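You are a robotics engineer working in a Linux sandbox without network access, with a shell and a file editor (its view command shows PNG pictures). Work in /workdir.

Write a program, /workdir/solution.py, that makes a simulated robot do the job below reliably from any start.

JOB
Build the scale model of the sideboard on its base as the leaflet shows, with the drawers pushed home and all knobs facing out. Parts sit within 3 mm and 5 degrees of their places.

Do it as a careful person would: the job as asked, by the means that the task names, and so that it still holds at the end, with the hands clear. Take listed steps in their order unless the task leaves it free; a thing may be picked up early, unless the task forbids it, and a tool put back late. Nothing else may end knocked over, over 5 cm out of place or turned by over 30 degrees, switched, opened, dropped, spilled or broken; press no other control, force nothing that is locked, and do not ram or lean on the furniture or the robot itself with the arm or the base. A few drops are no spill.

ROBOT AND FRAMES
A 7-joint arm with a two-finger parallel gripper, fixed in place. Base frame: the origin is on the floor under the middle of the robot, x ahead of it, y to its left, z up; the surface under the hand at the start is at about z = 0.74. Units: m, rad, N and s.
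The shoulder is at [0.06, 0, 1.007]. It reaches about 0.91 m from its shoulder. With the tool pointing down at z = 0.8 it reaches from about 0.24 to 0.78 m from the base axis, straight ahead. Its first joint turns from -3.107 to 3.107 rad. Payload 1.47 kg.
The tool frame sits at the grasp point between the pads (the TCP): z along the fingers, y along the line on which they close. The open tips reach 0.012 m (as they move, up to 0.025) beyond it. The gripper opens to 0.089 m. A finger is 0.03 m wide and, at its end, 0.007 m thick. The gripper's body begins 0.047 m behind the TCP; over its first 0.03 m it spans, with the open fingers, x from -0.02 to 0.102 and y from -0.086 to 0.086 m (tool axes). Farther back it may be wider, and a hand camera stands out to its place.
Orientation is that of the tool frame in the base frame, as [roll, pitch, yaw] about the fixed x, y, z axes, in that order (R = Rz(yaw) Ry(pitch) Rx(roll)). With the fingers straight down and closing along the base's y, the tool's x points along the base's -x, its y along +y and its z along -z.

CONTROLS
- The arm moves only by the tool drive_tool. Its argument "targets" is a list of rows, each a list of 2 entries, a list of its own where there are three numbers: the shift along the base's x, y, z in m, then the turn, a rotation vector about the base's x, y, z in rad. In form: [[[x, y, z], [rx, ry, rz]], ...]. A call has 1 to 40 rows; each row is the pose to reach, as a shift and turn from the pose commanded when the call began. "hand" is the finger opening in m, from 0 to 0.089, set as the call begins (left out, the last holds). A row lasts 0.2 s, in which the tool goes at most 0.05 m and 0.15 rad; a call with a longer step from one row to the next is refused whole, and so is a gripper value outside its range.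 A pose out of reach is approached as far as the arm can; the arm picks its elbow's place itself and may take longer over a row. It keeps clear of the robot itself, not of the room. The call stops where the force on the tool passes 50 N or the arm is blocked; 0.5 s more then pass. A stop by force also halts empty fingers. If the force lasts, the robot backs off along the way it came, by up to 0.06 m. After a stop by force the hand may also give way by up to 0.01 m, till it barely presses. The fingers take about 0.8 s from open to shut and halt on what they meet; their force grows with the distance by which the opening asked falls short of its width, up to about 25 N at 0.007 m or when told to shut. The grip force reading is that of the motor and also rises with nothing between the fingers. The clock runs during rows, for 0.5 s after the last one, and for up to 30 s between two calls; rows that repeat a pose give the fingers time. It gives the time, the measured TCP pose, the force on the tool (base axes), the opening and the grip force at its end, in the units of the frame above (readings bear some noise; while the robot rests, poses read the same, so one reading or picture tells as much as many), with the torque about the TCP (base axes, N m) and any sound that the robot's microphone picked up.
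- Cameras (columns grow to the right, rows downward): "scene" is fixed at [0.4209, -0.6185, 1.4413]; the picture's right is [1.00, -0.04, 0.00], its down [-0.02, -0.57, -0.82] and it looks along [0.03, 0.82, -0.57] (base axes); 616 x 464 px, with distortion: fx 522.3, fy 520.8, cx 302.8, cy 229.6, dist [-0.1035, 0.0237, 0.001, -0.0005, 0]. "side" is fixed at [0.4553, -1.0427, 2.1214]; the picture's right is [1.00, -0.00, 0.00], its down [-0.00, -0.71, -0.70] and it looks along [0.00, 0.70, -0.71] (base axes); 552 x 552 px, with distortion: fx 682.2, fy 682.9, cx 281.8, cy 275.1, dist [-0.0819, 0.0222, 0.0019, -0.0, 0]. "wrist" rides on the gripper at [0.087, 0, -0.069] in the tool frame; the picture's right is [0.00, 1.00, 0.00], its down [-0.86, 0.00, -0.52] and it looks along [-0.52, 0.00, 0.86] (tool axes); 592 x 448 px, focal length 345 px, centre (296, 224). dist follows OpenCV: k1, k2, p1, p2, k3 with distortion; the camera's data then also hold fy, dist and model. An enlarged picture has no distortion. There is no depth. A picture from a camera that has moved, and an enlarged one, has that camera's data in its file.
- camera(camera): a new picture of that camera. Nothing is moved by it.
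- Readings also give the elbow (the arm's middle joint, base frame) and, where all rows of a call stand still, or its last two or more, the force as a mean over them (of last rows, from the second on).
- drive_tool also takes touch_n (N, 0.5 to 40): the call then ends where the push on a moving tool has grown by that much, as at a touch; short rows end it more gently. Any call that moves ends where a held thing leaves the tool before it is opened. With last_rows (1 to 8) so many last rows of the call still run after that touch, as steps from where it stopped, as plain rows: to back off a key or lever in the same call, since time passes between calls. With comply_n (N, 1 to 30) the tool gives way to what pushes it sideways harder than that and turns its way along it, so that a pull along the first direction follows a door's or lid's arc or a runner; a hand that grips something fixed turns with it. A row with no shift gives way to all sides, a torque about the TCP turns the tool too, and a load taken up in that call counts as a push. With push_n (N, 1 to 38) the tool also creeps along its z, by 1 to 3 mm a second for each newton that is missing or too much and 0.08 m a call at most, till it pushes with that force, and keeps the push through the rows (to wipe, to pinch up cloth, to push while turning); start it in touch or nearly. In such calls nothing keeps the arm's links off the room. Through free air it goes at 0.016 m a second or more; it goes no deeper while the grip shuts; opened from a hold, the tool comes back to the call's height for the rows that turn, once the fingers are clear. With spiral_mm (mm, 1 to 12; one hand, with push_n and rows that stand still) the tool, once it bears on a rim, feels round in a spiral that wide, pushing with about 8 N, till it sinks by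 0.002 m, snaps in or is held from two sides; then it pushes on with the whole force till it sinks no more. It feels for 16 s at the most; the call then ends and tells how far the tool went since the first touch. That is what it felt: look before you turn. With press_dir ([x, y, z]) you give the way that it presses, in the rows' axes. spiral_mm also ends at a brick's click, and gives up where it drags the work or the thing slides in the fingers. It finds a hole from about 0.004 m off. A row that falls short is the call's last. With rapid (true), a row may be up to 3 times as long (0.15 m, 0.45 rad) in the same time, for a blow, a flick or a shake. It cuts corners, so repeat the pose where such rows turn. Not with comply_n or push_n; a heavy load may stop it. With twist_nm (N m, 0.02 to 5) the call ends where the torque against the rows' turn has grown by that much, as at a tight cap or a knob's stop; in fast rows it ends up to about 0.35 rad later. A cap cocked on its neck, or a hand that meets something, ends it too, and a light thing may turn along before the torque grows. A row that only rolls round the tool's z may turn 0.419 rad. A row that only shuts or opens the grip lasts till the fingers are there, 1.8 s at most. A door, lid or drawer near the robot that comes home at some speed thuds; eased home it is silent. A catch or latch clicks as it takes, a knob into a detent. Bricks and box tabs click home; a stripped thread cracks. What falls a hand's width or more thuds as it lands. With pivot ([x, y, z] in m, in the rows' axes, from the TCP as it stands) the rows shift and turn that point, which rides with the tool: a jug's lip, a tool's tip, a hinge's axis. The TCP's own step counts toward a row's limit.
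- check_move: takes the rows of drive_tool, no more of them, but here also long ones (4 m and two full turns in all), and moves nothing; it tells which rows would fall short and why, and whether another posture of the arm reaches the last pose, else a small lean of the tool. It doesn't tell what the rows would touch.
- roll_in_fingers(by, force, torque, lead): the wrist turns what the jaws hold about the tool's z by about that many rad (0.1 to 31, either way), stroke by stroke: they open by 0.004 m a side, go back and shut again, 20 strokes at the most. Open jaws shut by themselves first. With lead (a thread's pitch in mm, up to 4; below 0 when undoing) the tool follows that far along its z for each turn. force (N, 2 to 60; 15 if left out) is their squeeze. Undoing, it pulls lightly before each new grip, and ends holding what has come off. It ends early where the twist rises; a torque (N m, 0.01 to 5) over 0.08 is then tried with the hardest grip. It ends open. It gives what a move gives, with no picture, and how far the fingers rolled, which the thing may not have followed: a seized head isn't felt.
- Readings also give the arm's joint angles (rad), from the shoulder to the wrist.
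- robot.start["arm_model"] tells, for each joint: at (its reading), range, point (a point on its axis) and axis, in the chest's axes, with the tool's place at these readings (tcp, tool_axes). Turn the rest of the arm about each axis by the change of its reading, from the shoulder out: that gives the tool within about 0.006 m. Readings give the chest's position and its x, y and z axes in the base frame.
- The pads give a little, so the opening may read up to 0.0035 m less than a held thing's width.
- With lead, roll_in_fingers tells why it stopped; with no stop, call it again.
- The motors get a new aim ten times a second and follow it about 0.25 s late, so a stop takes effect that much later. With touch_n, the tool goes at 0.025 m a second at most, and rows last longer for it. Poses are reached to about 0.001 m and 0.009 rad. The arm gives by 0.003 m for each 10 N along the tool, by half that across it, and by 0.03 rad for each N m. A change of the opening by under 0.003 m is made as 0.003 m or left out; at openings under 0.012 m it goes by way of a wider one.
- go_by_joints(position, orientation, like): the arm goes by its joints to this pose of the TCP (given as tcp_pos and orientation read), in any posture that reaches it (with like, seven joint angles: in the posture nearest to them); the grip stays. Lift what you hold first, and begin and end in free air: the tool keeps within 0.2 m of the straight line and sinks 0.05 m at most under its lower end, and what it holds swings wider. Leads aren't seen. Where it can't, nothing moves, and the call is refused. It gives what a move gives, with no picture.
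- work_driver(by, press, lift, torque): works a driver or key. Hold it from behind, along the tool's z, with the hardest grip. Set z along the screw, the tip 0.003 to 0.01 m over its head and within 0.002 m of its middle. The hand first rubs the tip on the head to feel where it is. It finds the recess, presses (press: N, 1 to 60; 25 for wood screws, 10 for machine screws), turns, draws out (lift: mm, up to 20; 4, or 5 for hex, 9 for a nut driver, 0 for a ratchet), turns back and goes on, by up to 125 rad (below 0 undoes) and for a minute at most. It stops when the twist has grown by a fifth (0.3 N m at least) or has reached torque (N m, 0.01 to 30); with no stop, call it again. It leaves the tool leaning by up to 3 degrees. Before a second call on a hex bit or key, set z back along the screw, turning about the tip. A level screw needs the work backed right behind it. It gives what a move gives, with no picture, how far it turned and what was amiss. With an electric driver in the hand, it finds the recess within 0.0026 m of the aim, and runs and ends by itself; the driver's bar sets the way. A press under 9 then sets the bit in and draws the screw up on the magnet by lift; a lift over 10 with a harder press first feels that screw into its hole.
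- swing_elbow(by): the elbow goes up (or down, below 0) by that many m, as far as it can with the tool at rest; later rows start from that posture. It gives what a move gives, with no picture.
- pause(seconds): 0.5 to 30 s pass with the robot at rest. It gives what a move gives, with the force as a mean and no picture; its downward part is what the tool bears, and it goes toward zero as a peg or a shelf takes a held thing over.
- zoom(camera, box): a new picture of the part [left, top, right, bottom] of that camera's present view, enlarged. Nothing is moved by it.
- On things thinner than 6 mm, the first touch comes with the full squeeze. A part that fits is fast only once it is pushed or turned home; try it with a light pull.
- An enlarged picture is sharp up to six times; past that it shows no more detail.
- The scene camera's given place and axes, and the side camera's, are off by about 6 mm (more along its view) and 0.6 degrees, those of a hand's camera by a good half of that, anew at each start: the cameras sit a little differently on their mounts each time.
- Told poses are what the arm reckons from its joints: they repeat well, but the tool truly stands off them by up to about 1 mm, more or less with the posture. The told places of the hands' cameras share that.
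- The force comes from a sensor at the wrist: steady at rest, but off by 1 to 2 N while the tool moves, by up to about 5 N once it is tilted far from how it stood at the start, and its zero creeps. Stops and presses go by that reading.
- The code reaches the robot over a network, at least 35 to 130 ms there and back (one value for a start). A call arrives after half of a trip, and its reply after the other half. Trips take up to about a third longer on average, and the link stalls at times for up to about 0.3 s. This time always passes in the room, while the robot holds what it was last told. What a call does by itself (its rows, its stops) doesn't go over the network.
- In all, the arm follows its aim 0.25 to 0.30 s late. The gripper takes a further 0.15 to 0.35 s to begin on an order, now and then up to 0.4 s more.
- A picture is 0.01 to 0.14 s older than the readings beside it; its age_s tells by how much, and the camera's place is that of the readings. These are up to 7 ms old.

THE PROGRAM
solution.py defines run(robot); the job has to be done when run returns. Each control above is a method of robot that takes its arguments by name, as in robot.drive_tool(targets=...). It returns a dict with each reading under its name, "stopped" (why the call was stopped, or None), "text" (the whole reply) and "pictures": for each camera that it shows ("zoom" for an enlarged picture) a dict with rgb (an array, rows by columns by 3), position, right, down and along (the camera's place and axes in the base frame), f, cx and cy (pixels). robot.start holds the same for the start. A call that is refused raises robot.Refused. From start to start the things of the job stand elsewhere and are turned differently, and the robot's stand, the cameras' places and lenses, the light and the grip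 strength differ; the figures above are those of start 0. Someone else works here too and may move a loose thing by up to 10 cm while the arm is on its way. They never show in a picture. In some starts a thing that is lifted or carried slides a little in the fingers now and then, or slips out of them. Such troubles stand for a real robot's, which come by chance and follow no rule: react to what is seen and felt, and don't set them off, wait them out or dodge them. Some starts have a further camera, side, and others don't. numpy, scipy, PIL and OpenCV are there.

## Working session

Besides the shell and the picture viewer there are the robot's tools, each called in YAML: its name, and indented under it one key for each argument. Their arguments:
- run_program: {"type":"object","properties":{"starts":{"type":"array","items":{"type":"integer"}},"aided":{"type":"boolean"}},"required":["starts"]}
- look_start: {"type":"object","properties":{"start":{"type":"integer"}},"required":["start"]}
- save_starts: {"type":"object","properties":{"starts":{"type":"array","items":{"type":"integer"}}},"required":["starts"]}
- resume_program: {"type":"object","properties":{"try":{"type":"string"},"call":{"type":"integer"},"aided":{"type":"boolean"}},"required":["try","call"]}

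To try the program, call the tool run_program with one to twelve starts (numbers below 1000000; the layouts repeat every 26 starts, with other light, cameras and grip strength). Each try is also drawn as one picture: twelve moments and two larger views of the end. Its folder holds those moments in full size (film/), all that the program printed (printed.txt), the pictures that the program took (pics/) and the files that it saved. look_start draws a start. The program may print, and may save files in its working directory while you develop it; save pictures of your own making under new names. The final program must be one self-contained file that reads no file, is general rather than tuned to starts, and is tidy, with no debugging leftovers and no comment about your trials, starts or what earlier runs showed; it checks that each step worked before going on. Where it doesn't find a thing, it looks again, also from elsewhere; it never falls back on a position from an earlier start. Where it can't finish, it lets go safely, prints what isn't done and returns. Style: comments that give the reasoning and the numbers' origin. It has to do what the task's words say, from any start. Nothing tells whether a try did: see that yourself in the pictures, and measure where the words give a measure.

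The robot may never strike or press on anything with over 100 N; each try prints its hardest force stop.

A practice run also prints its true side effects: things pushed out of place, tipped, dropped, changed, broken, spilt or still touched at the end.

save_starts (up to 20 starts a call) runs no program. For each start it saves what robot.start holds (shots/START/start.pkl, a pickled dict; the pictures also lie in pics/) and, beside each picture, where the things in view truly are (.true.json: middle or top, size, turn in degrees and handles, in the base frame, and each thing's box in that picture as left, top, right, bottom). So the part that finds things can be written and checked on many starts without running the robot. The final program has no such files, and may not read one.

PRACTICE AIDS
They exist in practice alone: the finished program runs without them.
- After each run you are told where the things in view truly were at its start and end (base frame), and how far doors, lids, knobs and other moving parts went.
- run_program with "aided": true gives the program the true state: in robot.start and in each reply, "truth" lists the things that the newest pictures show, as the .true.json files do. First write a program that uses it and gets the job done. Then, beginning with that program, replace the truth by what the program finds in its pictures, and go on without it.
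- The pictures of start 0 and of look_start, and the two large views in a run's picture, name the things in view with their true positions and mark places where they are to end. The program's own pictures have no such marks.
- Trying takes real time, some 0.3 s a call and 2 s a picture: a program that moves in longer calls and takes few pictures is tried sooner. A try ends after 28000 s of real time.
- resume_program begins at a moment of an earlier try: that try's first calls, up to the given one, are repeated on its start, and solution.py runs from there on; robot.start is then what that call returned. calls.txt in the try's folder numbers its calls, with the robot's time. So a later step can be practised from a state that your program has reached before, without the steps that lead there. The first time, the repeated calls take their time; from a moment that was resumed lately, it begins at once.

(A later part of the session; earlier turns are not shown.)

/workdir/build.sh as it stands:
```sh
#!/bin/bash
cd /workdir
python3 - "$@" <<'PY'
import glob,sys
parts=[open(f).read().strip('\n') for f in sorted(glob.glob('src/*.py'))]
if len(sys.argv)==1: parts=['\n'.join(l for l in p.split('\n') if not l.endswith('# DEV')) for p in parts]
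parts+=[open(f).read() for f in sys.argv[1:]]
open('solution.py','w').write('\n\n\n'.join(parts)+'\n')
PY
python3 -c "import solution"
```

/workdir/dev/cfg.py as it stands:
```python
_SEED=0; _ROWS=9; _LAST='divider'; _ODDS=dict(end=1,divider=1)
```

```bash
cd /workdir; echo "_SEED=0; _ROWS=8; _LAST=''; _ODDS=dict(shelf=0.3,backboard=1,door=1,drawer=0.3,plank=0.3)" > dev/cfg.py; ./build.sh dev/hook.py dev/drop.py dev/cfg.py
```

```text
(no output)
```

run_program:
  starts: [9,10,11,12]

```text
start 9: the program ran to its end; ended at 910 s after 399 calls; force stops 0; side effects: none; picture: runs/025_start9/film.png
truly, at the start (base frame, m): model end middle [0.036, 0.49, 0.8], turned -39.0 degrees; model divider middle [0.001, 0.519, 0.8], turned -39.0 degrees; model divider middle [0.072, 0.461, 0.8], turned -39.0 degrees; model divider middle [0.143, 0.402, 0.8], turned -39.0 degrees; model end middle [0.108, 0.431, 0.8], turned 141.0 degrees; wide model shelf middle [0.097, 0.589, 0.761], turned -43.0 degrees; wide model backboard middle [0.608, 0.067, 0.793], turned -71.0 degrees; narrow model shelf middle [0.177, 0.514, 0.761], turned -43.0 degrees; narrow model backboard middle [0.536, 0.043, 0.793], turned -71.0 degrees; narrow model shelf middle [0.243, 0.584, 0.761], turned -43.0 degrees; narrow model backboard middle [0.572, 0.055, 0.793], turned -71.0 degrees; wide model shelf middle [0.163, 0.659, 0.761], turned -43.0 degrees; wide model backboard middle [0.644, 0.079, 0.793], turned -71.0 degrees; model drawer middle [0.706, -0.098, 0.76], turned -48.0 degrees; model drawer middle [0.724, 0.215, 0.76], turned 132.0 degrees; model drawer middle [0.842, 0.064, 0.76], turned -154.0 degrees
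truly, at the end (base frame, m): model end middle [0.061, 0.477, 0.806], turned -39.0 degrees; model divider middle [0.001, 0.519, 0.8], turned -39.0 degrees; model divider middle [0.076, 0.457, 0.8], turned -39.0 degrees; model divider middle [0.143, 0.402, 0.8], turned -39.0 degrees; model end middle [0.536, 0.222, 0.817], turned 135.0 degrees; wide model shelf middle [0.097, 0.589, 0.761], turned -43.0 degrees; wide model backboard middle [0.608, 0.067, 0.793], turned -71.0 degrees; narrow model shelf middle [0.177, 0.514, 0.761], turned -43.0 degrees; narrow model backboard middle [0.536, 0.043, 0.793], turned -71.0 degrees; narrow model shelf middle [0.243, 0.584, 0.761], turned -43.0 degrees; narrow model backboard middle [0.572, 0.055, 0.793], turned -71.0 degrees; wide model shelf middle [0.163, 0.659, 0.761], turned -43.0 degrees; wide model backboard middle [0.644, 0.079, 0.793], turned -71.0 degrees; model drawer middle [0.706, -0.098, 0.76], turned -48.0 degrees; model drawer middle [0.724, 0.215, 0.76], turned 132.0 degrees; model drawer middle [0.842, 0.064, 0.76], turned -154.0 degrees
trouble t=165 the part slipped out of the fingers
trouble t=540 the end is not where it was
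Stopped: a end is lost. Not in place: end, divider, divider, divider, wide shelf, wide shelf, narrow shelf, narrow shelf, wide backboard, wide backboard, narrow backboard, narrow backboard, drawer, drawer, drawer, door, door, top plank, top plank.
end t=910 cpu=412

start 10: the program ran to its end; ended at 1624 s after 737 calls; force stops 0; side effects: none; picture: runs/025_start10/film.png
truly, at the start (base frame, m): model end middle [0.043, 0.585, 0.8], turned -61.0 degrees; model divider middle [0.021, 0.625, 0.8], turned -61.0 degrees; model divider middle [0.065, 0.545, 0.8], turned -61.0 degrees; model divider middle [0.11, 0.464, 0.8], turned -61.0 degrees; model end middle [0.088, 0.504, 0.8], turned 119.0 degrees; wide model shelf middle [0.118, 0.705, 0.761], turned -41.0 degrees; wide model backboard middle [0.613, 0.155, 0.793], turned -56.0 degrees; narrow model shelf middle [0.2, 0.633, 0.761], turned -41.0 degrees; narrow model backboard middle [0.55, 0.112, 0.793], turned -56.0 degrees; narrow model shelf middle [0.263, 0.705, 0.761], turned -41.0 degrees; narrow model backboard middle [0.582, 0.133, 0.793], turned -56.0 degrees; wide model shelf middle [0.181, 0.777, 0.761], turned -41.0 degrees; wide model backboard middle [0.644, 0.176, 0.793], turned -56.0 degrees; model drawer middle [0.698, -0.002, 0.76], turned 132.0 degrees; model drawer middle [0.79, 0.084, 0.76], turned 44.0 degrees; model drawer middle [0.801, 0.342, 0.76], turned -92.0 degrees
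truly, at the end (base frame, m): model end middle [0.292, 0.536, 0.817], turned -45.0 degrees; model divider middle [0.363, 0.465, 0.817], turned -45.0 degrees; model divider middle [0.414, 0.414, 0.817], turned -45.0 degrees; model divider middle [0.465, 0.363, 0.817], turned -45.0 degrees; model end middle [0.535, 0.292, 0.817], turned 135.0 degrees; wide model shelf middle [0.327, 0.501, 0.817], turned -45.0 degrees; wide model backboard middle [0.351, 0.526, 0.817], turned 135.0 degrees; narrow model shelf middle [0.388, 0.44, 0.817], turned -45.0 degrees; narrow model backboard middle [0.464, 0.413, 0.817], turned 135.0 degrees; narrow model shelf middle [0.439, 0.389, 0.817], turned 135.0 degrees; narrow model backboard middle [0.77, -0.124, 0.742], turned 144.0 degrees; wide model shelf middle [0.501, 0.327, 0.817], turned 135.0 degrees; wide model backboard middle [0.605, 0.306, 0.742], turned 38.0 degrees; model drawer middle [0.698, -0.002, 0.76], turned 132.0 degrees; model drawer middle [0.79, 0.084, 0.76], turned 44.0 degrees; model drawer middle [0.801, 0.342, 0.76], turned -92.0 degrees
DROP wide shelf row 2 of 25 t=330
DROP narrow shelf row 1 of 19 t=468
DROP wide backboard row 7 of 32 t=584
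DROP wide backboard row 5 of 32 t=657
trouble t=780 no wide backboard can be taken so that it goes in its place
trouble t=811 no wide backboard can be taken so that it goes in its place
DROP narrow backboard row 5 of 32 t=914
trouble t=983 the part slipped out of the fingers
trouble t=1050 the part slipped out of the fingers
trouble t=1154 the part slipped out of the fingers
trouble t=1232 the fingers did not close on the narrow backboard
DROP narrow backboard row 2 of 32 t=1247
trouble t=1366 the wide backboard is not where it was
trouble t=1450 the wide backboard is not where it was
trouble t=1478 no wide backboard can be taken so that it goes in its place
trouble t=1535 no wide backboard can be taken so that it goes in its place
Stopped: no wide backboard can be taken so that it goes in its place. Not in place: wide backboard, narrow backboard, drawer, drawer, drawer, door, door, top plank, top plank.
end t=1624 cpu=615

start 11: the program ran to its end; ended at 2158 s after 938 calls; force stops 0; side effects: none; picture: runs/025_start11/film.png
truly, at the start (base frame, m): model end middle [0.351, 0.313, 0.8], turned -96.0 degrees; model divider middle [0.356, 0.359, 0.8], turned -96.0 degrees; model divider middle [0.346, 0.267, 0.8], turned -96.0 degrees; model divider middle [0.337, 0.176, 0.8], turned -96.0 degrees; model end middle [0.342, 0.221, 0.8], turned 84.0 degrees; wide model shelf middle [0.492, 0.306, 0.761], turned -84.0 degrees; wide model backboard middle [0.446, -0.392, 0.793], turned -100.0 degrees; narrow model shelf middle [0.503, 0.197, 0.761], turned -84.0 degrees; narrow model backboard middle [0.371, -0.379, 0.793], turned -100.0 degrees; narrow model shelf middle [0.599, 0.207, 0.761], turned -84.0 degrees; narrow model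 backboard middle [0.409, -0.385, 0.793], turned -100.0 degrees; wide model shelf middle [0.588, 0.315, 0.761], turned -84.0 degrees; wide model backboard middle [0.483, -0.399, 0.793], turned -100.0 degrees; model drawer middle [0.586, -0.625, 0.76], turned -90.0 degrees; model drawer middle [0.411, -0.53, 0.76], turned 103.0 degrees; model drawer middle [0.645, -0.507, 0.76], turned -78.0 degrees
truly, at the end (base frame, m): model end middle [0.485, 0.072, 0.817], turned -90.0 degrees; model divider middle [0.485, -0.028, 0.817], turned -90.0 degrees; model divider middle [0.485, -0.1, 0.817], turned -90.0 degrees; model divider middle [0.485, -0.172, 0.817], turned -90.0 degrees; model end middle [0.485, -0.272, 0.817], turned 90.0 degrees; wide model shelf middle [0.485, 0.023, 0.817], turned -90.0 degrees; wide model backboard middle [0.517, -0.384, 0.761], turned -100.0 degrees; narrow model shelf middle [0.485, -0.064, 0.817], turned 90.0 degrees; narrow model backboard middle [0.449, -0.359, 0.782], turned -129.0 degrees; narrow model shelf middle [0.485, -0.136, 0.817], turned -90.0 degrees; narrow model backboard middle [0.516, -0.367, 0.767], turned -109.0 degrees; wide model shelf middle [0.486, -0.223, 0.817], turned -90.0 degrees; wide model backboard middle [0.621, -0.177, 0.775], turned 74.0 degrees; model drawer middle [0.586, -0.625, 0.76], turned -90.0 degrees; model drawer middle [0.411, -0.53, 0.76], turned 103.0 degrees; model drawer middle [0.645, -0.507, 0.76], turned -78.0 degrees
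DROP narrow shelf row 7 of 16 t=345
DROP wide backboard row 6 of 32 t=480
DROP wide backboard row 6 of 32 t=550
trouble t=578 no wide backboard can be taken so that it goes in its place
trouble t=635 no wide backboard can be taken so that it goes in its place
trouble t=693 no wide backboard can be taken so that it goes in its place
trouble t=752 no wide backboard can be taken so that it goes in its place
DROP narrow backboard row 7 of 32 t=854
DROP narrow backboard row 7 of 32 t=1031
trouble t=1299 the narrow backboard is not where it was
trouble t=1323 no narrow backboard can be taken so that it goes in its place
trouble t=1381 no narrow backboard can be taken so that it goes in its place
trouble t=1481 the narrow backboard is not where it was
trouble t=1743 the narrow backboard is not where it was
trouble t=1874 no narrow backboard can be taken so that it goes in its place
trouble t=1932 no narrow backboard can be taken so that it goes in its place
trouble t=1994 no wide backboard can be taken so that it goes in its place
trouble t=2066 no wide backboard can be taken so that it goes in its place
Stopped: no wide backboard can be taken so that it goes in its place. Not in place: wide backboard, wide backboard, narrow backboard, narrow backboard, drawer, drawer, drawer, door, door, top plank, top plank.
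end t=2158 cpu=1406

start 12: the program ran to its end; ended at 1485 s after 647 calls; force stops 0; side effects: none; picture: runs/025_start12/film.png
truly, at the start (base frame, m): model end middle [0.122, 0.581, 0.8], turned -50.0 degrees; model divider middle [0.093, 0.616, 0.8], turned -50.0 degrees; model divider middle [0.152, 0.545, 0.8], turned -50.0 degrees; model divider middle [0.211, 0.475, 0.8], turned -50.0 degrees; model end middle [0.182, 0.51, 0.8], turned 130.0 degrees; wide model shelf middle [0.231, 0.617, 0.761], turned -45.0 degrees; wide model backboard middle [0.738, 0.161, 0.793], turned -33.0 degrees; narrow model shelf middle [0.308, 0.54, 0.761], turned -45.0 degrees; narrow model backboard middle [0.696, 0.098, 0.793], turned -33.0 degrees; narrow model shelf middle [0.376, 0.607, 0.761], turned -45.0 degrees; narrow model backboard middle [0.717, 0.13, 0.793], turned -33.0 degrees; wide model shelf middle [0.299, 0.684, 0.761], turned -45.0 degrees; wide model backboard middle [0.759, 0.193, 0.793], turned -33.0 degrees; model drawer middle [0.749, -0.089, 0.76], turned -56.0 degrees; model drawer middle [0.849, 0.022, 0.76], turned -153.0 degrees; model drawer middle [0.911, 0.199, 0.76], turned 22.0 degrees
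truly, at the end (base frame, m): model end middle [0.398, 0.5, 0.817], turned -45.0 degrees; model divider middle [0.469, 0.429, 0.817], turned -45.0 degrees; model divider middle [0.519, 0.378, 0.817], turned -45.0 degrees; model divider middle [0.57, 0.327, 0.817], turned -45.0 degrees; model end middle [0.641, 0.257, 0.817], turned 135.0 degrees; wide model shelf middle [0.433, 0.465, 0.817], turned -45.0 degrees; wide model backboard middle [0.601, 0.381, 0.786], turned -135.0 degrees; narrow model shelf middle [0.494, 0.404, 0.817], turned -45.0 degrees; narrow model backboard middle [0.787, 0.004, 0.763], turned 131.0 degrees; narrow model shelf middle [0.545, 0.353, 0.817], turned -45.0 degrees; narrow model backboard middle [0.737, 0.25, 0.763], turned -49.0 degrees; wide model shelf middle [0.606, 0.292, 0.817], turned -45.0 degrees; wide model backboard middle [0.765, 0.312, 0.748], turned 10.0 degrees; model drawer middle [0.749, -0.089, 0.76], turned -56.0 degrees; model drawer middle [0.849, 0.022, 0.76], turned -153.0 degrees; model drawer middle [0.911, 0.199, 0.76], turned 22.0 degrees
DROP wide shelf row 2 of 16 t=274
DROP wide backboard row 7 of 20 t=459
DROP wide backboard row 5 of 20 t=647
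trouble t=683 no wide backboard can be taken so that it goes in its place
trouble t=746 no wide backboard can be taken so that it goes in its place
trouble t=815 no wide backboard can be taken so that it goes in its place
trouble t=872 no wide backboard can be taken so that it goes in its place
DROP narrow backboard row 3 of 19 t=972
DROP narrow backboard row 5 of 18 t=1044
trouble t=1069 no narrow backboard can be taken so that it goes in its place
trouble t=1136 no narrow backboard can be taken so that it goes in its place
trouble t=1203 no narrow backboard can be taken so that it goes in its place
trouble t=1271 no narrow backboard can be taken so that it goes in its place
trouble t=1339 no wide backboard can be taken so that it goes in its place
trouble t=1396 no wide backboard can be taken so that it goes in its place
Stopped: no wide backboard can be taken so that it goes in its place. Not in place: wide backboard, wide backboard, narrow backboard, narrow backboard, drawer, drawer, drawer, door, door, top plank, top plank.
end t=1485 cpu=673
```

```bash
cd /workdir; ls; wc -l src/*.py
```

```text
build.sh
dev
log.txt
mont.py
pics
runs
shots
solution.py
src
start0
v
   247 src/a_geom.py
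   384 src/b_vision.py
   285 src/c_arm.py
   215 src/d_kit.py
   331 src/e_bench.py
   485 src/f_job.py
  1947 total
```

```bash
cd /workdir; cat src/a_geom.py src/b_vision.py
```

```text
"""Builds the scale model of the sideboard as its leaflet shows.

Every part is known as a set of boxes. A part is located by laying the edges of those boxes
over the edges in the hand camera's pictures: where it lies, again just before the fingers
close, in the hand over its place, and once more when it has been let go. The same boxes keep
the hand clear of everything on the bench. Parts go in by touch, and the depth that they reach
tells whether they are seated.

Lengths are in mm and poses are 4 x 4 matrices; metres appear only in the calls to the robot.
The model's frame stands on the middle of its base: x to the right as seen from the front,
y to the back, z up. The front is the side that faces the robot, as the leaflet does.
"""
import contextlib
import functools
import itertools

import cv2
import numpy as np
from scipy.spatial import cKDTree
from scipy.spatial.transform import Rotation

TABLE = 740.0
X, Y, Z = np.eye(3)


class Trouble(Exception):
    """A step did not work out; the message says which and how."""


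# ---------------------------------------------------------------------------- poses

def pose(shift=(0, 0, 0), turn=(0, 0, 0)):
    """A pose from a shift and a rotation vector."""
    result = np.eye(4)
    result[:3, :3] = Rotation.from_rotvec(turn).as_matrix()
    result[:3, 3] = shift
    return result


def spin(axis, degrees):
    return pose(turn=np.radians(degrees) * np.asarray(axis, float))


def inverse(frame):
    return np.linalg.inv(frame)


def apply(frame, points):
    return np.asarray(points, float) @ frame[:3, :3].T + frame[:3, 3]


def shifted(frame, shift):
    """The pose moved along the robot's axes."""
    return pose(shift) @ frame


def turn_of(frame):
    return Rotation.from_matrix(frame[:3, :3]).as_rotvec()


def angle_between(first, second):
    return np.degrees(np.linalg.norm(turn_of(first @ inverse(second))))


def distance(first, second):
    return np.linalg.norm(first[:3, 3] - second[:3, 3])


def heading(vector):
    return np.degrees(np.arctan2(vector[1], vector[0]))


def wrapped(degrees):
    return (degrees + 180.0) % 360.0 - 180.0


# ---------------------------------------------------------------------------- shapes

def block(x, y, z, chamfer=0.2, upright_chamfer=None):
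    """A box; each extent is a width about zero or a pair of limits.

    Edges that are not chamfered are rounded by about 0.2 mm. A chamfer of None marks a box
    that only stands in for a round thing and has no edges to look for.
    """
    limits = np.array([sorted(e) if np.ndim(e) else (-e / 2, e / 2) for e in (x, y, z)], float)
    return limits[:, 0], limits[:, 1], chamfer, chamfer if upright_chamfer is None else upright_chamfer


class Solids:
    """Boxes somewhere in the room, as things that hide others or stand in the way."""

    def __init__(self, axes=(), centres=(), halves=()):
        self.axes = np.reshape(axes, (-1, 3, 3))
        self.centres = np.reshape(centres, (-1, 3))
        self.halves = np.reshape(halves, (-1, 3))

    @classmethod
    def of(cls, blocks):
        low, high = (np.array([b[k] for b in blocks]) for k in (0, 1))
        return cls([np.eye(3)] * len(low), (low + high) / 2, (high - low) / 2)

    def __add__(self, other):
        return Solids(np.r_[self.axes, other.axes], np.r_[self.centres, other.centres],
                      np.r_[self.halves, other.halves])

    def at(self, frame):
        return Solids(frame[:3, :3] @ self.axes, apply(frame, self.centres), self.halves)

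    def grown(self, margin):
        return Solids(self.axes, self.centres, self.halves + margin)

    def corners(self):
        signs = np.array(list(itertools.product((-1, 1), repeat=3)))
        return self.centres[:, None] + np.einsum("mij,mkj->mki", self.axes, self.halves[:, None] * signs)

    def span(self, direction):
        """The least and the greatest coordinate along a direction."""
        along = self.corners() @ direction
        return along.min(), along.max()

    def local(self, points):
        """The points in the frame of each box, by box and point."""
        return (points[None] - self.centres[:, None]) @ self.axes

    def contain(self, points):
        return (np.abs(self.local(points)) <= self.halves[:, None]).all(2).any(0)

    def hide(self, points, eyes):
        """For each point, whether a box cuts the line from it to the eye."""
        start = self.local(points)
        way = self.local(np.atleast_2d(eyes)) - start
        way[np.abs(way) < 1e-9] = 1e-9
        first, second = ((s * self.halves[:, None] - start) / way for s in (-1, 1))
        enter, leave = np.minimum(first, second).max(2), np.maximum(first, second).min(2)
        return ((enter < leave) & (leave > 0) & (enter < 1)).any(0)

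    def gap(self, other, enough=60.0):
        """The least gap between the two sets, from their separating axes; below 0 they overlap."""
        between = other.centres[None] - self.centres[:, None]
        radii = np.linalg.norm(self.halves, axis=1)[:, None] + np.linalg.norm(other.halves, axis=1)
        i, j = np.nonzero(np.linalg.norm(between, axis=2) - radii < enough)
        if not len(i):
            return enough
        mine, theirs = self.axes[i].transpose(0, 2, 1), other.axes[j].transpose(0, 2, 1)
        crossed = np.cross(mine[:, :, None], theirs[:, None]).reshape(-1, 9, 3)
        length = np.linalg.norm(crossed, axis=2, keepdims=True)
        crossed = np.where(length > 1e-3, crossed / np.maximum(length, 1e-3), mine[:, :1])
        axes = np.concatenate([mine, theirs, crossed], axis=1)
        apart = (np.abs(axes @ between[i, j, :, None]) - np.abs(axes @ self.axes[i]) @ self.halves[i, :, None]
                 - np.abs(axes @ other.axes[j]) @ other.halves[j, :, None])
        return min(enough, apart.max(1).min())


class Shape:
    """A rigid thing made of boxes, with points spread along its outer edges.

    Holes are sunk into it and marks are painted on it; both only add edges.
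    """

    def __init__(self, blocks, holes=(), marks=(), spacing=3.0):
        self.solids = Solids.of(blocks)
        filled, hollow = Solids.of([*blocks, *marks]), Solids.of(holes)
        quadrants = np.array(list(itertools.product((-1, 1), repeat=2)))
        found = {}
        for low, high, *chamfers in [*blocks, *holes, *marks]:
            for axis in range(3 if chamfers[0] is not None else 0):
                across = np.delete(np.eye(3), axis, axis=0)
                length, chamfer = high[axis] - low[axis], chamfers[axis == 2]
                count = max(2, round(length / spacing))
                for quadrant in quadrants if length > 0.5 else ():
                    points = np.tile(np.where(quadrant @ across > 0, high, low), (count, 1))
                    points[:, axis] = low[axis] + chamfer + (length - 2 * chamfer) * (np.arange(count) + 0.5) / count
                    # An outer edge has wood in just one of the four quadrants round it.
                    probes = points + 0.1 * (quadrants @ across)[:, None]
                    wood = np.array([filled.contain(p) & ~hollow.contain(p) for p in probes])
                    for k in np.flatnonzero(wood.sum(0) == 1):
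                        normals = -quadrants[wood[:, k].argmax()][:, None] * across
                        found[tuple(points[k].round(1))] = (points[k], np.eye(3)[axis], normals, chamfer, length)
        self.points, self.tangents, self.normals, self.chamfers, lengths = map(np.array, zip(*found.values()))
        # Short edges fix what long ones leave free, so they must not be outvoted.
        self.weights = np.minimum(1.0, np.sqrt(12.0 / lengths))

    @classmethod
    def joined(cls, members):
        """Several shapes, each with its pose, to be fitted as one."""
        whole = cls.__new__(cls)
        whole.solids = sum((shape.solids.at(frame) for shape, frame in members), Solids())
        whole.points = np.concatenate([apply(frame, shape.points) for shape, frame in members])
        whole.tangents = np.concatenate([shape.tangents @ frame[:3, :3].T for shape, frame in members])
        whole.normals = np.concatenate([shape.normals @ frame[:3, :3].T for shape, frame in members])
        whole.chamfers = np.concatenate([shape.chamfers for shape, _ in members])
        whole.weights = np.concatenate([shape.weights for shape, _ in members])
        return whole


class Thing:
    """A shape at a pose in the robot's frame."""

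    def __init__(self, shape, frame):
        self.shape, self.frame = shape, frame

    def solids(self):
        return self.shape.solids.at(self.frame)


def solids_of(things):
    return sum((thing.solids() for thing in things), Solids())


# ---------------------------------------------------------------------------- the hand

WIDEST = 89.0
# The camera's nominal mount in the tool frame: columns are its right, down and along.
MOUNT = pose((86.7, 0, -69.3), (0, -np.arcsin(0.517), 0)) @ spin(Z, 90)


def tip_reach(opening):
    """How far the tips lie beyond the TCP: the fingers swing on 55 mm links (fitted by touch)."""
    return np.sqrt(55.0 ** 2 - (opening / 2 - 10) ** 2) - 30.0


def fingers(opening):
    """Pads, their backing, knuckles and links in the tool frame, from pictures of the hand."""
    tip, blocks = tip_reach(opening), []
    for side in (-1, 1):
        for width, thickness, near, far in ((30, 7, 0, 38), (17, 13, 7, 50), (26, 20, 36, 55), (24, 36, 46, 60),
                                            (24, min(50, 86.5 - opening / 2), 58, 110)):
            blocks.append(block(width, (side * opening / 2, side * (opening / 2 + thickness)), (tip - far, tip - near)))
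    return Solids.of(blocks)


# Palm, gripper with wrist, and the camera on its bracket.
HAND_BODY = Solids.of([block(46, 100, (-85, -47)), block((-60, 45), 100, (-290, -85)), block((45, 112), 50, (-140, -47))])


def hand(opening):
    return fingers(opening) + HAND_BODY


def touching(tool, way, opening, solids):
    """The tool, moved along the way to where its fingers, coming from afar, first touch the solids."""
    tool = shifted(tool, -150 * way)
    for _ in range(80):
        tool = shifted(tool, way * max(0.0, fingers(opening).at(tool).gap(solids)))
    return tool


# ---------------------------------------------------------------------------- pictures

def edge_field(image):
    """Edge direction (as a doubled angle) times a strength that saturates at 1.

    Gradients count relative to the brightness, so that shade and exposure matter little. Steps
    under about 3 % a pixel, such as wood grain and noise, stay weak.
    """
    image = cv2.GaussianBlur(image, (0, 0), 0.7)
    scale = 8 * (image.mean(2, keepdims=True) + 40)
    gx, gy = cv2.Sobel(image, cv2.CV_32F, 1, 0) / scale, cv2.Sobel(image, cv2.CV_32F, 0, 1) / scale
    xx, yy, xy = (gx * gx).mean(2), (gy * gy).mean(2), (gx * gy).mean(2)
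    field = np.dstack([xx - yy, 2 * xy]) / (xx + yy + 0.03 ** 2)[..., None]
    return cv2.GaussianBlur(field.astype(np.float32), (0, 0), 0.6)


def doubled(normals):
    return np.stack([normals[..., 0] ** 2 - normals[..., 1] ** 2, 2 * normals[..., 0] * normals[..., 1]], axis=-1)


def told_camera(picture):
    frame = np.eye(4)
    frame[:3, :3] = Rotation.from_matrix(np.c_[picture["right"], picture["down"], picture["along"]]).as_matrix()
    frame[:3, 3] = 1000 * np.asarray(picture["position"])
    return frame


class Lens:
    """How the camera really sits, as a correction to its told pose; shared by all views."""

    def __init__(self):
        self.offset = np.eye(4)


class View:
    """One picture; robot holds the parts of the robot that may be in its way."""

    def __init__(self, picture, lens, robot=Solids()):
        self.image = picture["rgb"].astype(np.float32)
        self.size = np.array(self.image.shape[1::-1])
        self.focal, self.centre = picture["f"], np.array([picture["cx"], picture["cy"]])
        self.told, self.lens, self.robot = told_camera(picture), lens, robot

    @property
    def camera(self):
        return self.told @ self.lens.offset

    def pixels(self, seen):
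        """Array coordinates of points that are given in the camera's frame."""
        return seen[..., :2] / np.maximum(seen[..., 2:], 1.0) * self.focal + self.centre - 0.5

    def shows(self, points, blockers):
        seen = apply(inverse(self.camera), points)
        pixels = self.pixels(seen)
        shown = (seen[:, 2] > 10) & (pixels > 3).all(1) & (pixels < self.size - 4).all(1)
        shown[shown] = ~(blockers + self.robot).hide(points[shown], self.camera[:3, 3])
        return shown

    def colours(self, points):
        where = self.pixels(apply(inverse(self.camera), points)).astype(np.float32)
        return cv2.remap(self.image, where[None], None, cv2.INTER_LINEAR)[0]

    def edges(self, shape, frame, blockers):
        """The shape's edge points that show: their places on it, normals in the picture, weights."""
        to_camera = inverse(self.camera) @ frame
        towards = inverse(to_camera)[:3, 3] - shape.points
        towards /= np.linalg.norm(towards, axis=1, keepdims=True)
        facing = np.einsum("nkj,nj->nk", shape.normals, towards)
        use = (facing.max(1) > 0.03) & (np.abs((towards * shape.tangents).sum(1)) < 0.985)
        outside = shape.points + 0.25 * shape.normals.sum(1)
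        use[use] = self.shows(apply(frame, outside[use]), blockers + shape.solids.at(frame))
        normals, facing = shape.normals[use], facing[use]
        # A chamfer has two edges. The one that shows best is the outline, or else the one
        # beside the face that looks up less, since the light comes from above.
        lit = normals @ frame[2, :3]
        outline = facing.min(1) < 0
        darker = np.where(np.abs(lit[:, 0] - lit[:, 1]) > 0.3, lit.argmin(1), facing.argmin(1))
        on_face = np.where(outline, np.where(facing.sum(1) > 0, facing.argmin(1), facing.argmax(1)), darker)
        points = shape.points[use] - shape.chamfers[use, None] * normals[np.arange(len(normals)), 1 - on_face]
        along = self.pixels(apply(to_camera, points + shape.tangents[use])) - self.pixels(apply(to_camera, points))
        along /= np.linalg.norm(along, axis=1, keepdims=True) + 1e-9
        return points, along[:, ::-1] * (1, -1), shape.weights[use]

    def crossings(self, seen, normals, reach):
        """The four strongest picture edges within reach (mm) of each point, along its normal."""
        pixels = self.pixels(seen)
        span = max(reach * self.focal / np.median(seen[:, 2]), 3.0)
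        step = max(span / 12, 0.5)
        offsets = step * np.arange(-round(span / step) - 2, round(span / step) + 3)
        image = cv2.GaussianBlur(self.image, (0, 0), max(0.6, 0.7 * step))
        line = pixels[:, None] + offsets[:, None] * normals[:, None]
        sideways = max(1.5, step) * (normals[:, ::-1] * (1, -1))[:, None]
        profile = sum(cv2.remap(image, (line + k * sideways).astype(np.float32), None, cv2.INTER_LINEAR,
                                borderMode=cv2.BORDER_REPLICATE) for k in (-1, 0, 1)) / 3
< truncated lines 342-384 >
...hole.size / max(zoom, 1.1) / 2
        middle = np.clip((low + high) / 2, half, whole.size - half)
        box = np.r_[middle - half, middle + half].round().astype(int).tolist()
        return self.robot.zoom(camera=self.name, box=box)["pictures"]["zoom"]


# ---------------------------------------------------------------------------- fitting shapes

class Fit:
    """A fitted pose; score is the share of the shown edges that the pictures bear out."""

    def __init__(self, frame, score=0.0, shown=0.0):
        self.frame, self.score, self.shown = frame, score, shown

    @property
    def evidence(self):
        """Borne edges count for the fit and missed ones against it; chance bears out up to half."""
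        return self.shown * (self.score - 0.55)


def leeway(x, y, z, about_x, about_y, about_z):
    """Spreads of a pose in mm and degrees, as a vector in mm and radians."""
    return np.r_[x, y, z, np.radians([about_x, about_y, about_z])]


def refine(views, shape, start, spread, blockers, pivot=None, reaches=(2.0, 1.0, 0.6), calibrate=False):
    """Moves the shape until its edges lie on those in the pictures.

    spread is how far it may be from start, along and about the axes of pivot (the robot's axes
    at the shape's origin by default). With calibrate, the camera's seat is fitted as well.
    """
    pivot = pose(start[:3, 3]) if pivot is None else pivot
    seat = leeway(5, 5, 5, 0.6, 0.6, 0.6) if calibrate else np.full(6, 1e-6)
    prior = np.diag(1 / np.r_[spread, seat] ** 2)
    lens, first_seat = views[0].lens, views[0].lens.offset
    change, frame = np.zeros(12), start
    for reach in reaches:
        found = []
        for view in views:
            points, normals, weights = view.edges(shape, frame, blockers)
            if len(points) > 3:
                seen = apply(inverse(view.camera) @ frame, points)
                found.append((view, points, normals, weights, *view.crossings(seen, normals, reach)))
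        if not found:
            return Fit(start)
        for width in reach * np.array([0.6, 0.5, 0.4, 0.3, 0.25]):
            normal, right, borne, shown = prior.copy(), -prior @ change, 0.0, 0.0
            for view, points, normals, weights, places, strengths in found:
                seen = apply(inverse(view.camera) @ frame, points)
                pixel = seen[:, 2:] / view.focal
                misses = (places - (view.pixels(seen) * normals).sum(1, keepdims=True)) * pixel
                trust = strengths / (1 + (misses / np.maximum(width, 0.7 * pixel)) ** 2) ** 2
                pick = np.arange(len(points)), trust.argmax(1)
                # Errors along one edge are alike, so each point is given a generous 0.3 mm.
                weight = weights * trust[pick] / (0.3 ** 2 + pixel[:, 0] ** 2)
                slope = np.c_[normals, -(normals * seen[:, :2]).sum(1) / seen[:, 2]]
                turned = slope @ (inverse(view.camera) @ pivot)[:3, :3]
                lever = apply(inverse(pivot) @ frame, points) - change[:3]
                rows = np.c_[turned, np.cross(lever, turned), -slope, -np.cross(seen, slope)]
                normal += rows.T @ (weight[:, None] * rows)
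                right += rows.T @ (weight * misses[pick])
                hit = (np.abs(misses) < np.maximum(0.4, pixel)) * np.minimum(1.0, 2 * strengths)
                borne, shown = borne + weights @ hit.max(1), shown + weights.sum()
            change += np.linalg.solve(normal, right)
            frame = pivot @ pose(change[:3], change[3:6]) @ inverse(pivot) @ start
            if calibrate:
                lens.offset = first_seat @ pose(change[6:9], change[9:])
    return Fit(frame, borne / shown, shown)


def search(views, shape, start, spans, blockers, pivot=None, step=1.0, keep=3):
    """Tries a grid of poses within spans of start (as in refine) and gives the best distinct ones."""
    pivot = pose(start[:3, 3]) if pivot is None else pivot
    to_pivot = inverse(pivot) @ start
    seen = [(view, *view.edges(shape, start, blockers)) for view in views]
    seen = [entry for entry in seen if len(entry[1]) > 3]
    if not seen:
        return []
    lever = np.linalg.norm(apply(to_pivot, np.concatenate([entry[1] for entry in seen])), axis=1)
    steps = np.r_[[step] * 3, [1.5 * step / np.percentile(lever, 85)] * 3]
    grids = [s * np.arange(-int(span / s), int(span / s) + 1) for span, s in zip(spans, steps)]
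    shifts = np.array(list(itertools.product(*grids[:3])))
    turns = np.array(list(itertools.product(*grids[3:])))
    scores = np.zeros((len(turns), len(shifts)))
    for view, *edges in seen:
        points, normals, weights = (column[::len(edges[0]) // 250 + 1] for column in edges)
        to_camera = inverse(view.camera) @ pivot
        points = apply(to_pivot, points)
        shrink = min(1.0, 1.3 / step * np.median(apply(to_camera, points)[:, 2]) / view.focal)
        field = edge_field(cv2.resize(view.image, None, fx=shrink, fy=shrink, interpolation=cv2.INTER_AREA))
        wanted = doubled(normals) * weights[:, None]
        for k, turn in enumerate(turns):
            moved = apply(to_camera @ pose(turn=turn), points) + (shifts @ to_camera[:3, :3].T)[:, None]
            where = ((view.pixels(moved) + 0.5) * shrink - 0.5).astype(np.float32)
            scores[k] += np.einsum("snk,nk->s", cv2.remap(field, where, None, cv2.INTER_LINEAR), wanted)
    best = []
    for index in np.argsort(-scores, axis=None)[:300]:
        change = np.r_[shifts[index % len(shifts)], turns[index // len(shifts)]]
        if len(best) < keep and all(np.abs((change - other) / steps).max() > 2.5 for other in best):
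            best.append(change)
    return [pivot @ pose(change[:3], change[3:]) @ to_pivot for change in best]


def locate(views, shape, start, spans, spread, blockers, pivot=None, step=1.0):
    """Search, then refine; gives the fit that the pictures bear out best."""
    guesses = search(views, shape, start, spans, blockers, pivot, step)
    fits = [refine(views, shape, guess, spread, blockers, pivot, (2 * step, 1.0, 0.6)) for guess in guesses]
    return max(fits, key=lambda fit: fit.score, default=Fit(start))


class Strays:
    """The edges in a set of views that none of the known things accounts for."""

    def __init__(self, views, middle, known):
        self.views, self.fields, self.scales, self.known = views, [], [], solids_of(known)
        for view in views:
            # At 1.5 mm a pixel, a board's two faces still have an edge each.
            scale = min(1.0, np.linalg.norm(middle - view.camera[:3, 3]) / view.focal / 1.5)
            field = edge_field(cv2.resize(view.image, None, fx=scale, fy=scale, interpolation=cv2.INTER_AREA))
            explained = np.zeros(field.shape[:2], np.uint8)
            for thing in known:
                points = view.edges(thing.shape, thing.frame, self.known)[0]
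                for pixel in (view.pixels(apply(inverse(view.camera) @ thing.frame, points)) + 0.5) * scale:
                    cv2.circle(explained, pixel.astype(int).tolist(), 2, 1, -1)
            self.fields.append(field * (explained == 0)[..., None])
            self.scales.append(scale)

    def sample(self, points, blur):
        """For each view: its camera's axes, the points as it sees them, and the edge field there."""
        for view, field, scale in zip(self.views, self.fields, self.scales):
            seen = apply(inverse(view.camera), points)
            where = ((view.pixels(seen) + 0.5) * scale - 0.5).astype(np.float32)
            yield view.camera[:3, :3], seen, cv2.remap(cv2.GaussianBlur(field, (0, 0), blur), where, None, cv2.INTER_LINEAR)

    def lines(self, points, count):
        """Those of the points that most surely lie on an edge, and its direction at each.

        An edge in a picture puts the true one in a plane through the camera. On a true edge the
        planes of all views share one direction.
        """
        spread = 0.0
        for axes, seen, value in self.sample(points, 0.5):
            angle = np.arctan2(value[..., 1], value[..., 0]) / 2
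            normals = np.dstack([np.cos(angle), np.sin(angle)])
            planes = np.dstack([normals, -(normals * seen[..., :2]).sum(2) / seen[..., 2]]) @ axes.T
            spread = spread + np.einsum("mn,mni,mnj->mnij", np.linalg.norm(value, axis=2) / (planes ** 2).sum(2), planes, planes)
        spread, points = spread.reshape(-1, 3, 3), points.reshape(-1, 3)
        strong = np.argsort(-np.trace(spread, axis1=1, axis2=2))[:10 * count]
        strong = strong[~self.known.grown(1.0).contain(points[strong])]
        sizes, directions = np.linalg.eigh(spread[strong])
        best = np.argsort(sizes @ (10, -2, -1))[:count]
        return points[strong[best]], directions[best, :, 0]

    def support(self, shape, turns, shifts, blur):
        """How well a box lies on them at each pose. It needs edges that run two ways, in several views."""
        sample = np.linspace(0, len(shape.points) - 1, 64).astype(int)
        axes, total = turns.as_matrix().transpose(0, 2, 1), 0.0
        for camera, seen, value in self.sample(shape.points[sample] @ axes + shifts[:, None], blur):
            ahead = shape.tangents[sample] @ axes @ camera
            along = ahead[..., :2] - seen[..., :2] * ahead[..., 2:] / seen[..., 2:]
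            total = total - (value * doubled(along)).sum(2) / ((along ** 2).sum(2) + 0.05)
        ways = np.sqrt(np.maximum(total, 0) ** 2 @ shape.tangents[sample])
        return ways.sum(1) ** 2 - (ways ** 2).sum(1)

    def poses(self, shape, low, high, allowed):
        """Likely poses of a box that lies any way round between the corners low and high.

        Each first guess has one of its edges on a found line. The better ones climb by small changes.
        """
        random = np.random.default_rng(0)
        points, directions = self.lines(random.uniform(low, high, (800, 1000, 3)), 3000)
        line, edge = random.integers(len(points), size=60000), random.integers(len(shape.points), size=60000)
        between = np.cross(shape.tangents[edge], directions[line])
        between *= (np.arccos((shape.tangents[edge] * directions[line]).sum(1)) / np.linalg.norm(between, axis=1))[:, None]
        turns = Rotation.from_rotvec(directions[line] * random.uniform(0, 2 * np.pi, (len(line), 1))) * Rotation.from_rotvec(between)
        shifts = points[line] - turns.apply(shape.points[edge])
        for keep, brood, blur, step in ((1500, 1, 2.0, 0), (300, 20, 1.6, 5), (100, 60, 1.2, 4), (40, 100, 0.8, 3), (40, 100, 0.6, 1.5)):
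            parents = np.repeat(np.arange(len(shifts)), brood)
            # Steps come in all sizes, and the first child of each parent is its copy.
            size = step * random.uniform(size=(len(parents), 1)) * (np.arange(len(parents)) % brood > 0)[:, None]
            turns = turns[parents] * Rotation.from_rotvec(size * random.normal(0, 0.025, (len(parents), 3)))
            shifts = shifts[parents] + size * random.normal(size=(len(parents), 3))
            scores = np.concatenate([self.support(shape, turns[k:k + 6000], shifts[k:k + 6000], blur)
                                     for k in range(0, len(shifts), 6000)])
            chosen = []
            for k in (brood * np.arange(len(scores) // brood) + scores.reshape(-1, brood).argmax(1))[
                    np.argsort(-scores.reshape(-1, brood).max(1))]:
                crowd = (np.linalg.norm(shifts[chosen] - shifts[k], axis=1) < 8).sum()
                if crowd <= keep // 100 and allowed(pose(shifts[k], turns[int(k)].as_rotvec())):
                    chosen.append(k)
                    if len(chosen) == keep:
                        break
            turns, shifts = turns[chosen], shifts[chosen]
        return [pose(shift, turn) for shift, turn in zip(shifts, turns.as_rotvec())]


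class Plan:
    """A rectangle of the bench in which shapes are looked for at any place and heading."""

    PIXEL = 2.0

    def __init__(self, views, frame, xs, ys):
        self.views, self.frame, self.fields = views, frame, {}
        self.size = (int((xs[1] - xs[0]) / self.PIXEL), int((ys[1] - ys[0]) / self.PIXEL))
        self.ground = np.c_[self.PIXEL * frame[:2, :2], apply(frame, (xs[0], ys[0], 0))[:2]]

    def field(self, height):
        """Edges at this height agree between the views; those at other heights smear out."""
        if height not in self.fields:
            plans = [view.plan(self.ground, self.size, height) for view in self.views]
            total = sum(edge_field(image) * valid[..., None] for image, valid in plans)
            count = np.maximum(sum(valid for _, valid in plans), 1)[..., None]
            self.fields[height] = cv2.GaussianBlur((total / count).astype(np.float32), (0, 0), 0.8)
        return self.fields[height]

    def candidates(self, shape, rest, count, headings=360):
        """The likeliest poses of the shape when it rests as in rest, by the edges of its top faces."""
        points, tangents = apply(rest, shape.points), shape.tangents @ rest[:3, :3].T
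        above = apply(rest, shape.points + 0.25 * shape.normals.sum(1))
        top = ((shape.normals @ rest[2, :3]).max(1) > 0.4) & (np.abs(tangents[:, 2]) < 0.2)
        top &= ~shape.solids.at(rest).hide(above, above + 500 * Z) & (points[:, 2] > TABLE + 2)
        levels = []
        while top.any() and len(levels) < 2:
            level = max((top & (np.abs(points[:, 2] - z) < 5.5) for z in np.unique(points[top, 2].round())), key=np.sum)
            if not levels or level.sum() > 0.3 * levels[0].sum():
                levels.append(level)
            top &= ~level
        radius = np.linalg.norm(points[:, :2], axis=1).max()
        half = int(radius / self.PIXEL) + 2
        best, best_heading = np.full(self.size[::-1], -1.0), np.zeros(self.size[::-1])
        for angle in np.linspace(0, headings, int(np.radians(headings) * radius / 4.0), endpoint=False):
            turn, score = spin(Z, angle)[:2, :2], 0.0
            for level in levels:
                kernel = np.zeros((2 * half + 1, 2 * half + 1, 2), np.float32)
                cells = np.round(points[level, :2] @ turn.T / self.PIXEL).astype(int) + half
                np.add.at(kernel, (cells[:, 1], cells[:, 0]), -doubled(tangents[level, :2] @ turn.T))
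                field = self.field(round(np.median(points[level, 2])))
                score = score + sum(cv2.filter2D(field[..., k], -1, kernel[..., k], borderType=cv2.BORDER_CONSTANT)
                                    for k in (0, 1))
            best_heading[score > best] = angle
            best = np.maximum(best, score)
        peaks = np.argwhere((best == cv2.dilate(best, np.ones((7, 7)))) & (best > 0))
        peaks = sorted(peaks, key=lambda peak: -best[tuple(peak)])[:count]
        offset = heading(self.frame[:3, 0])
        return [pose((*self.ground @ (column, row, 1), 0)) @ spin(Z, offset + best_heading[row, column]) @ rest
                for row, column in peaks]
```

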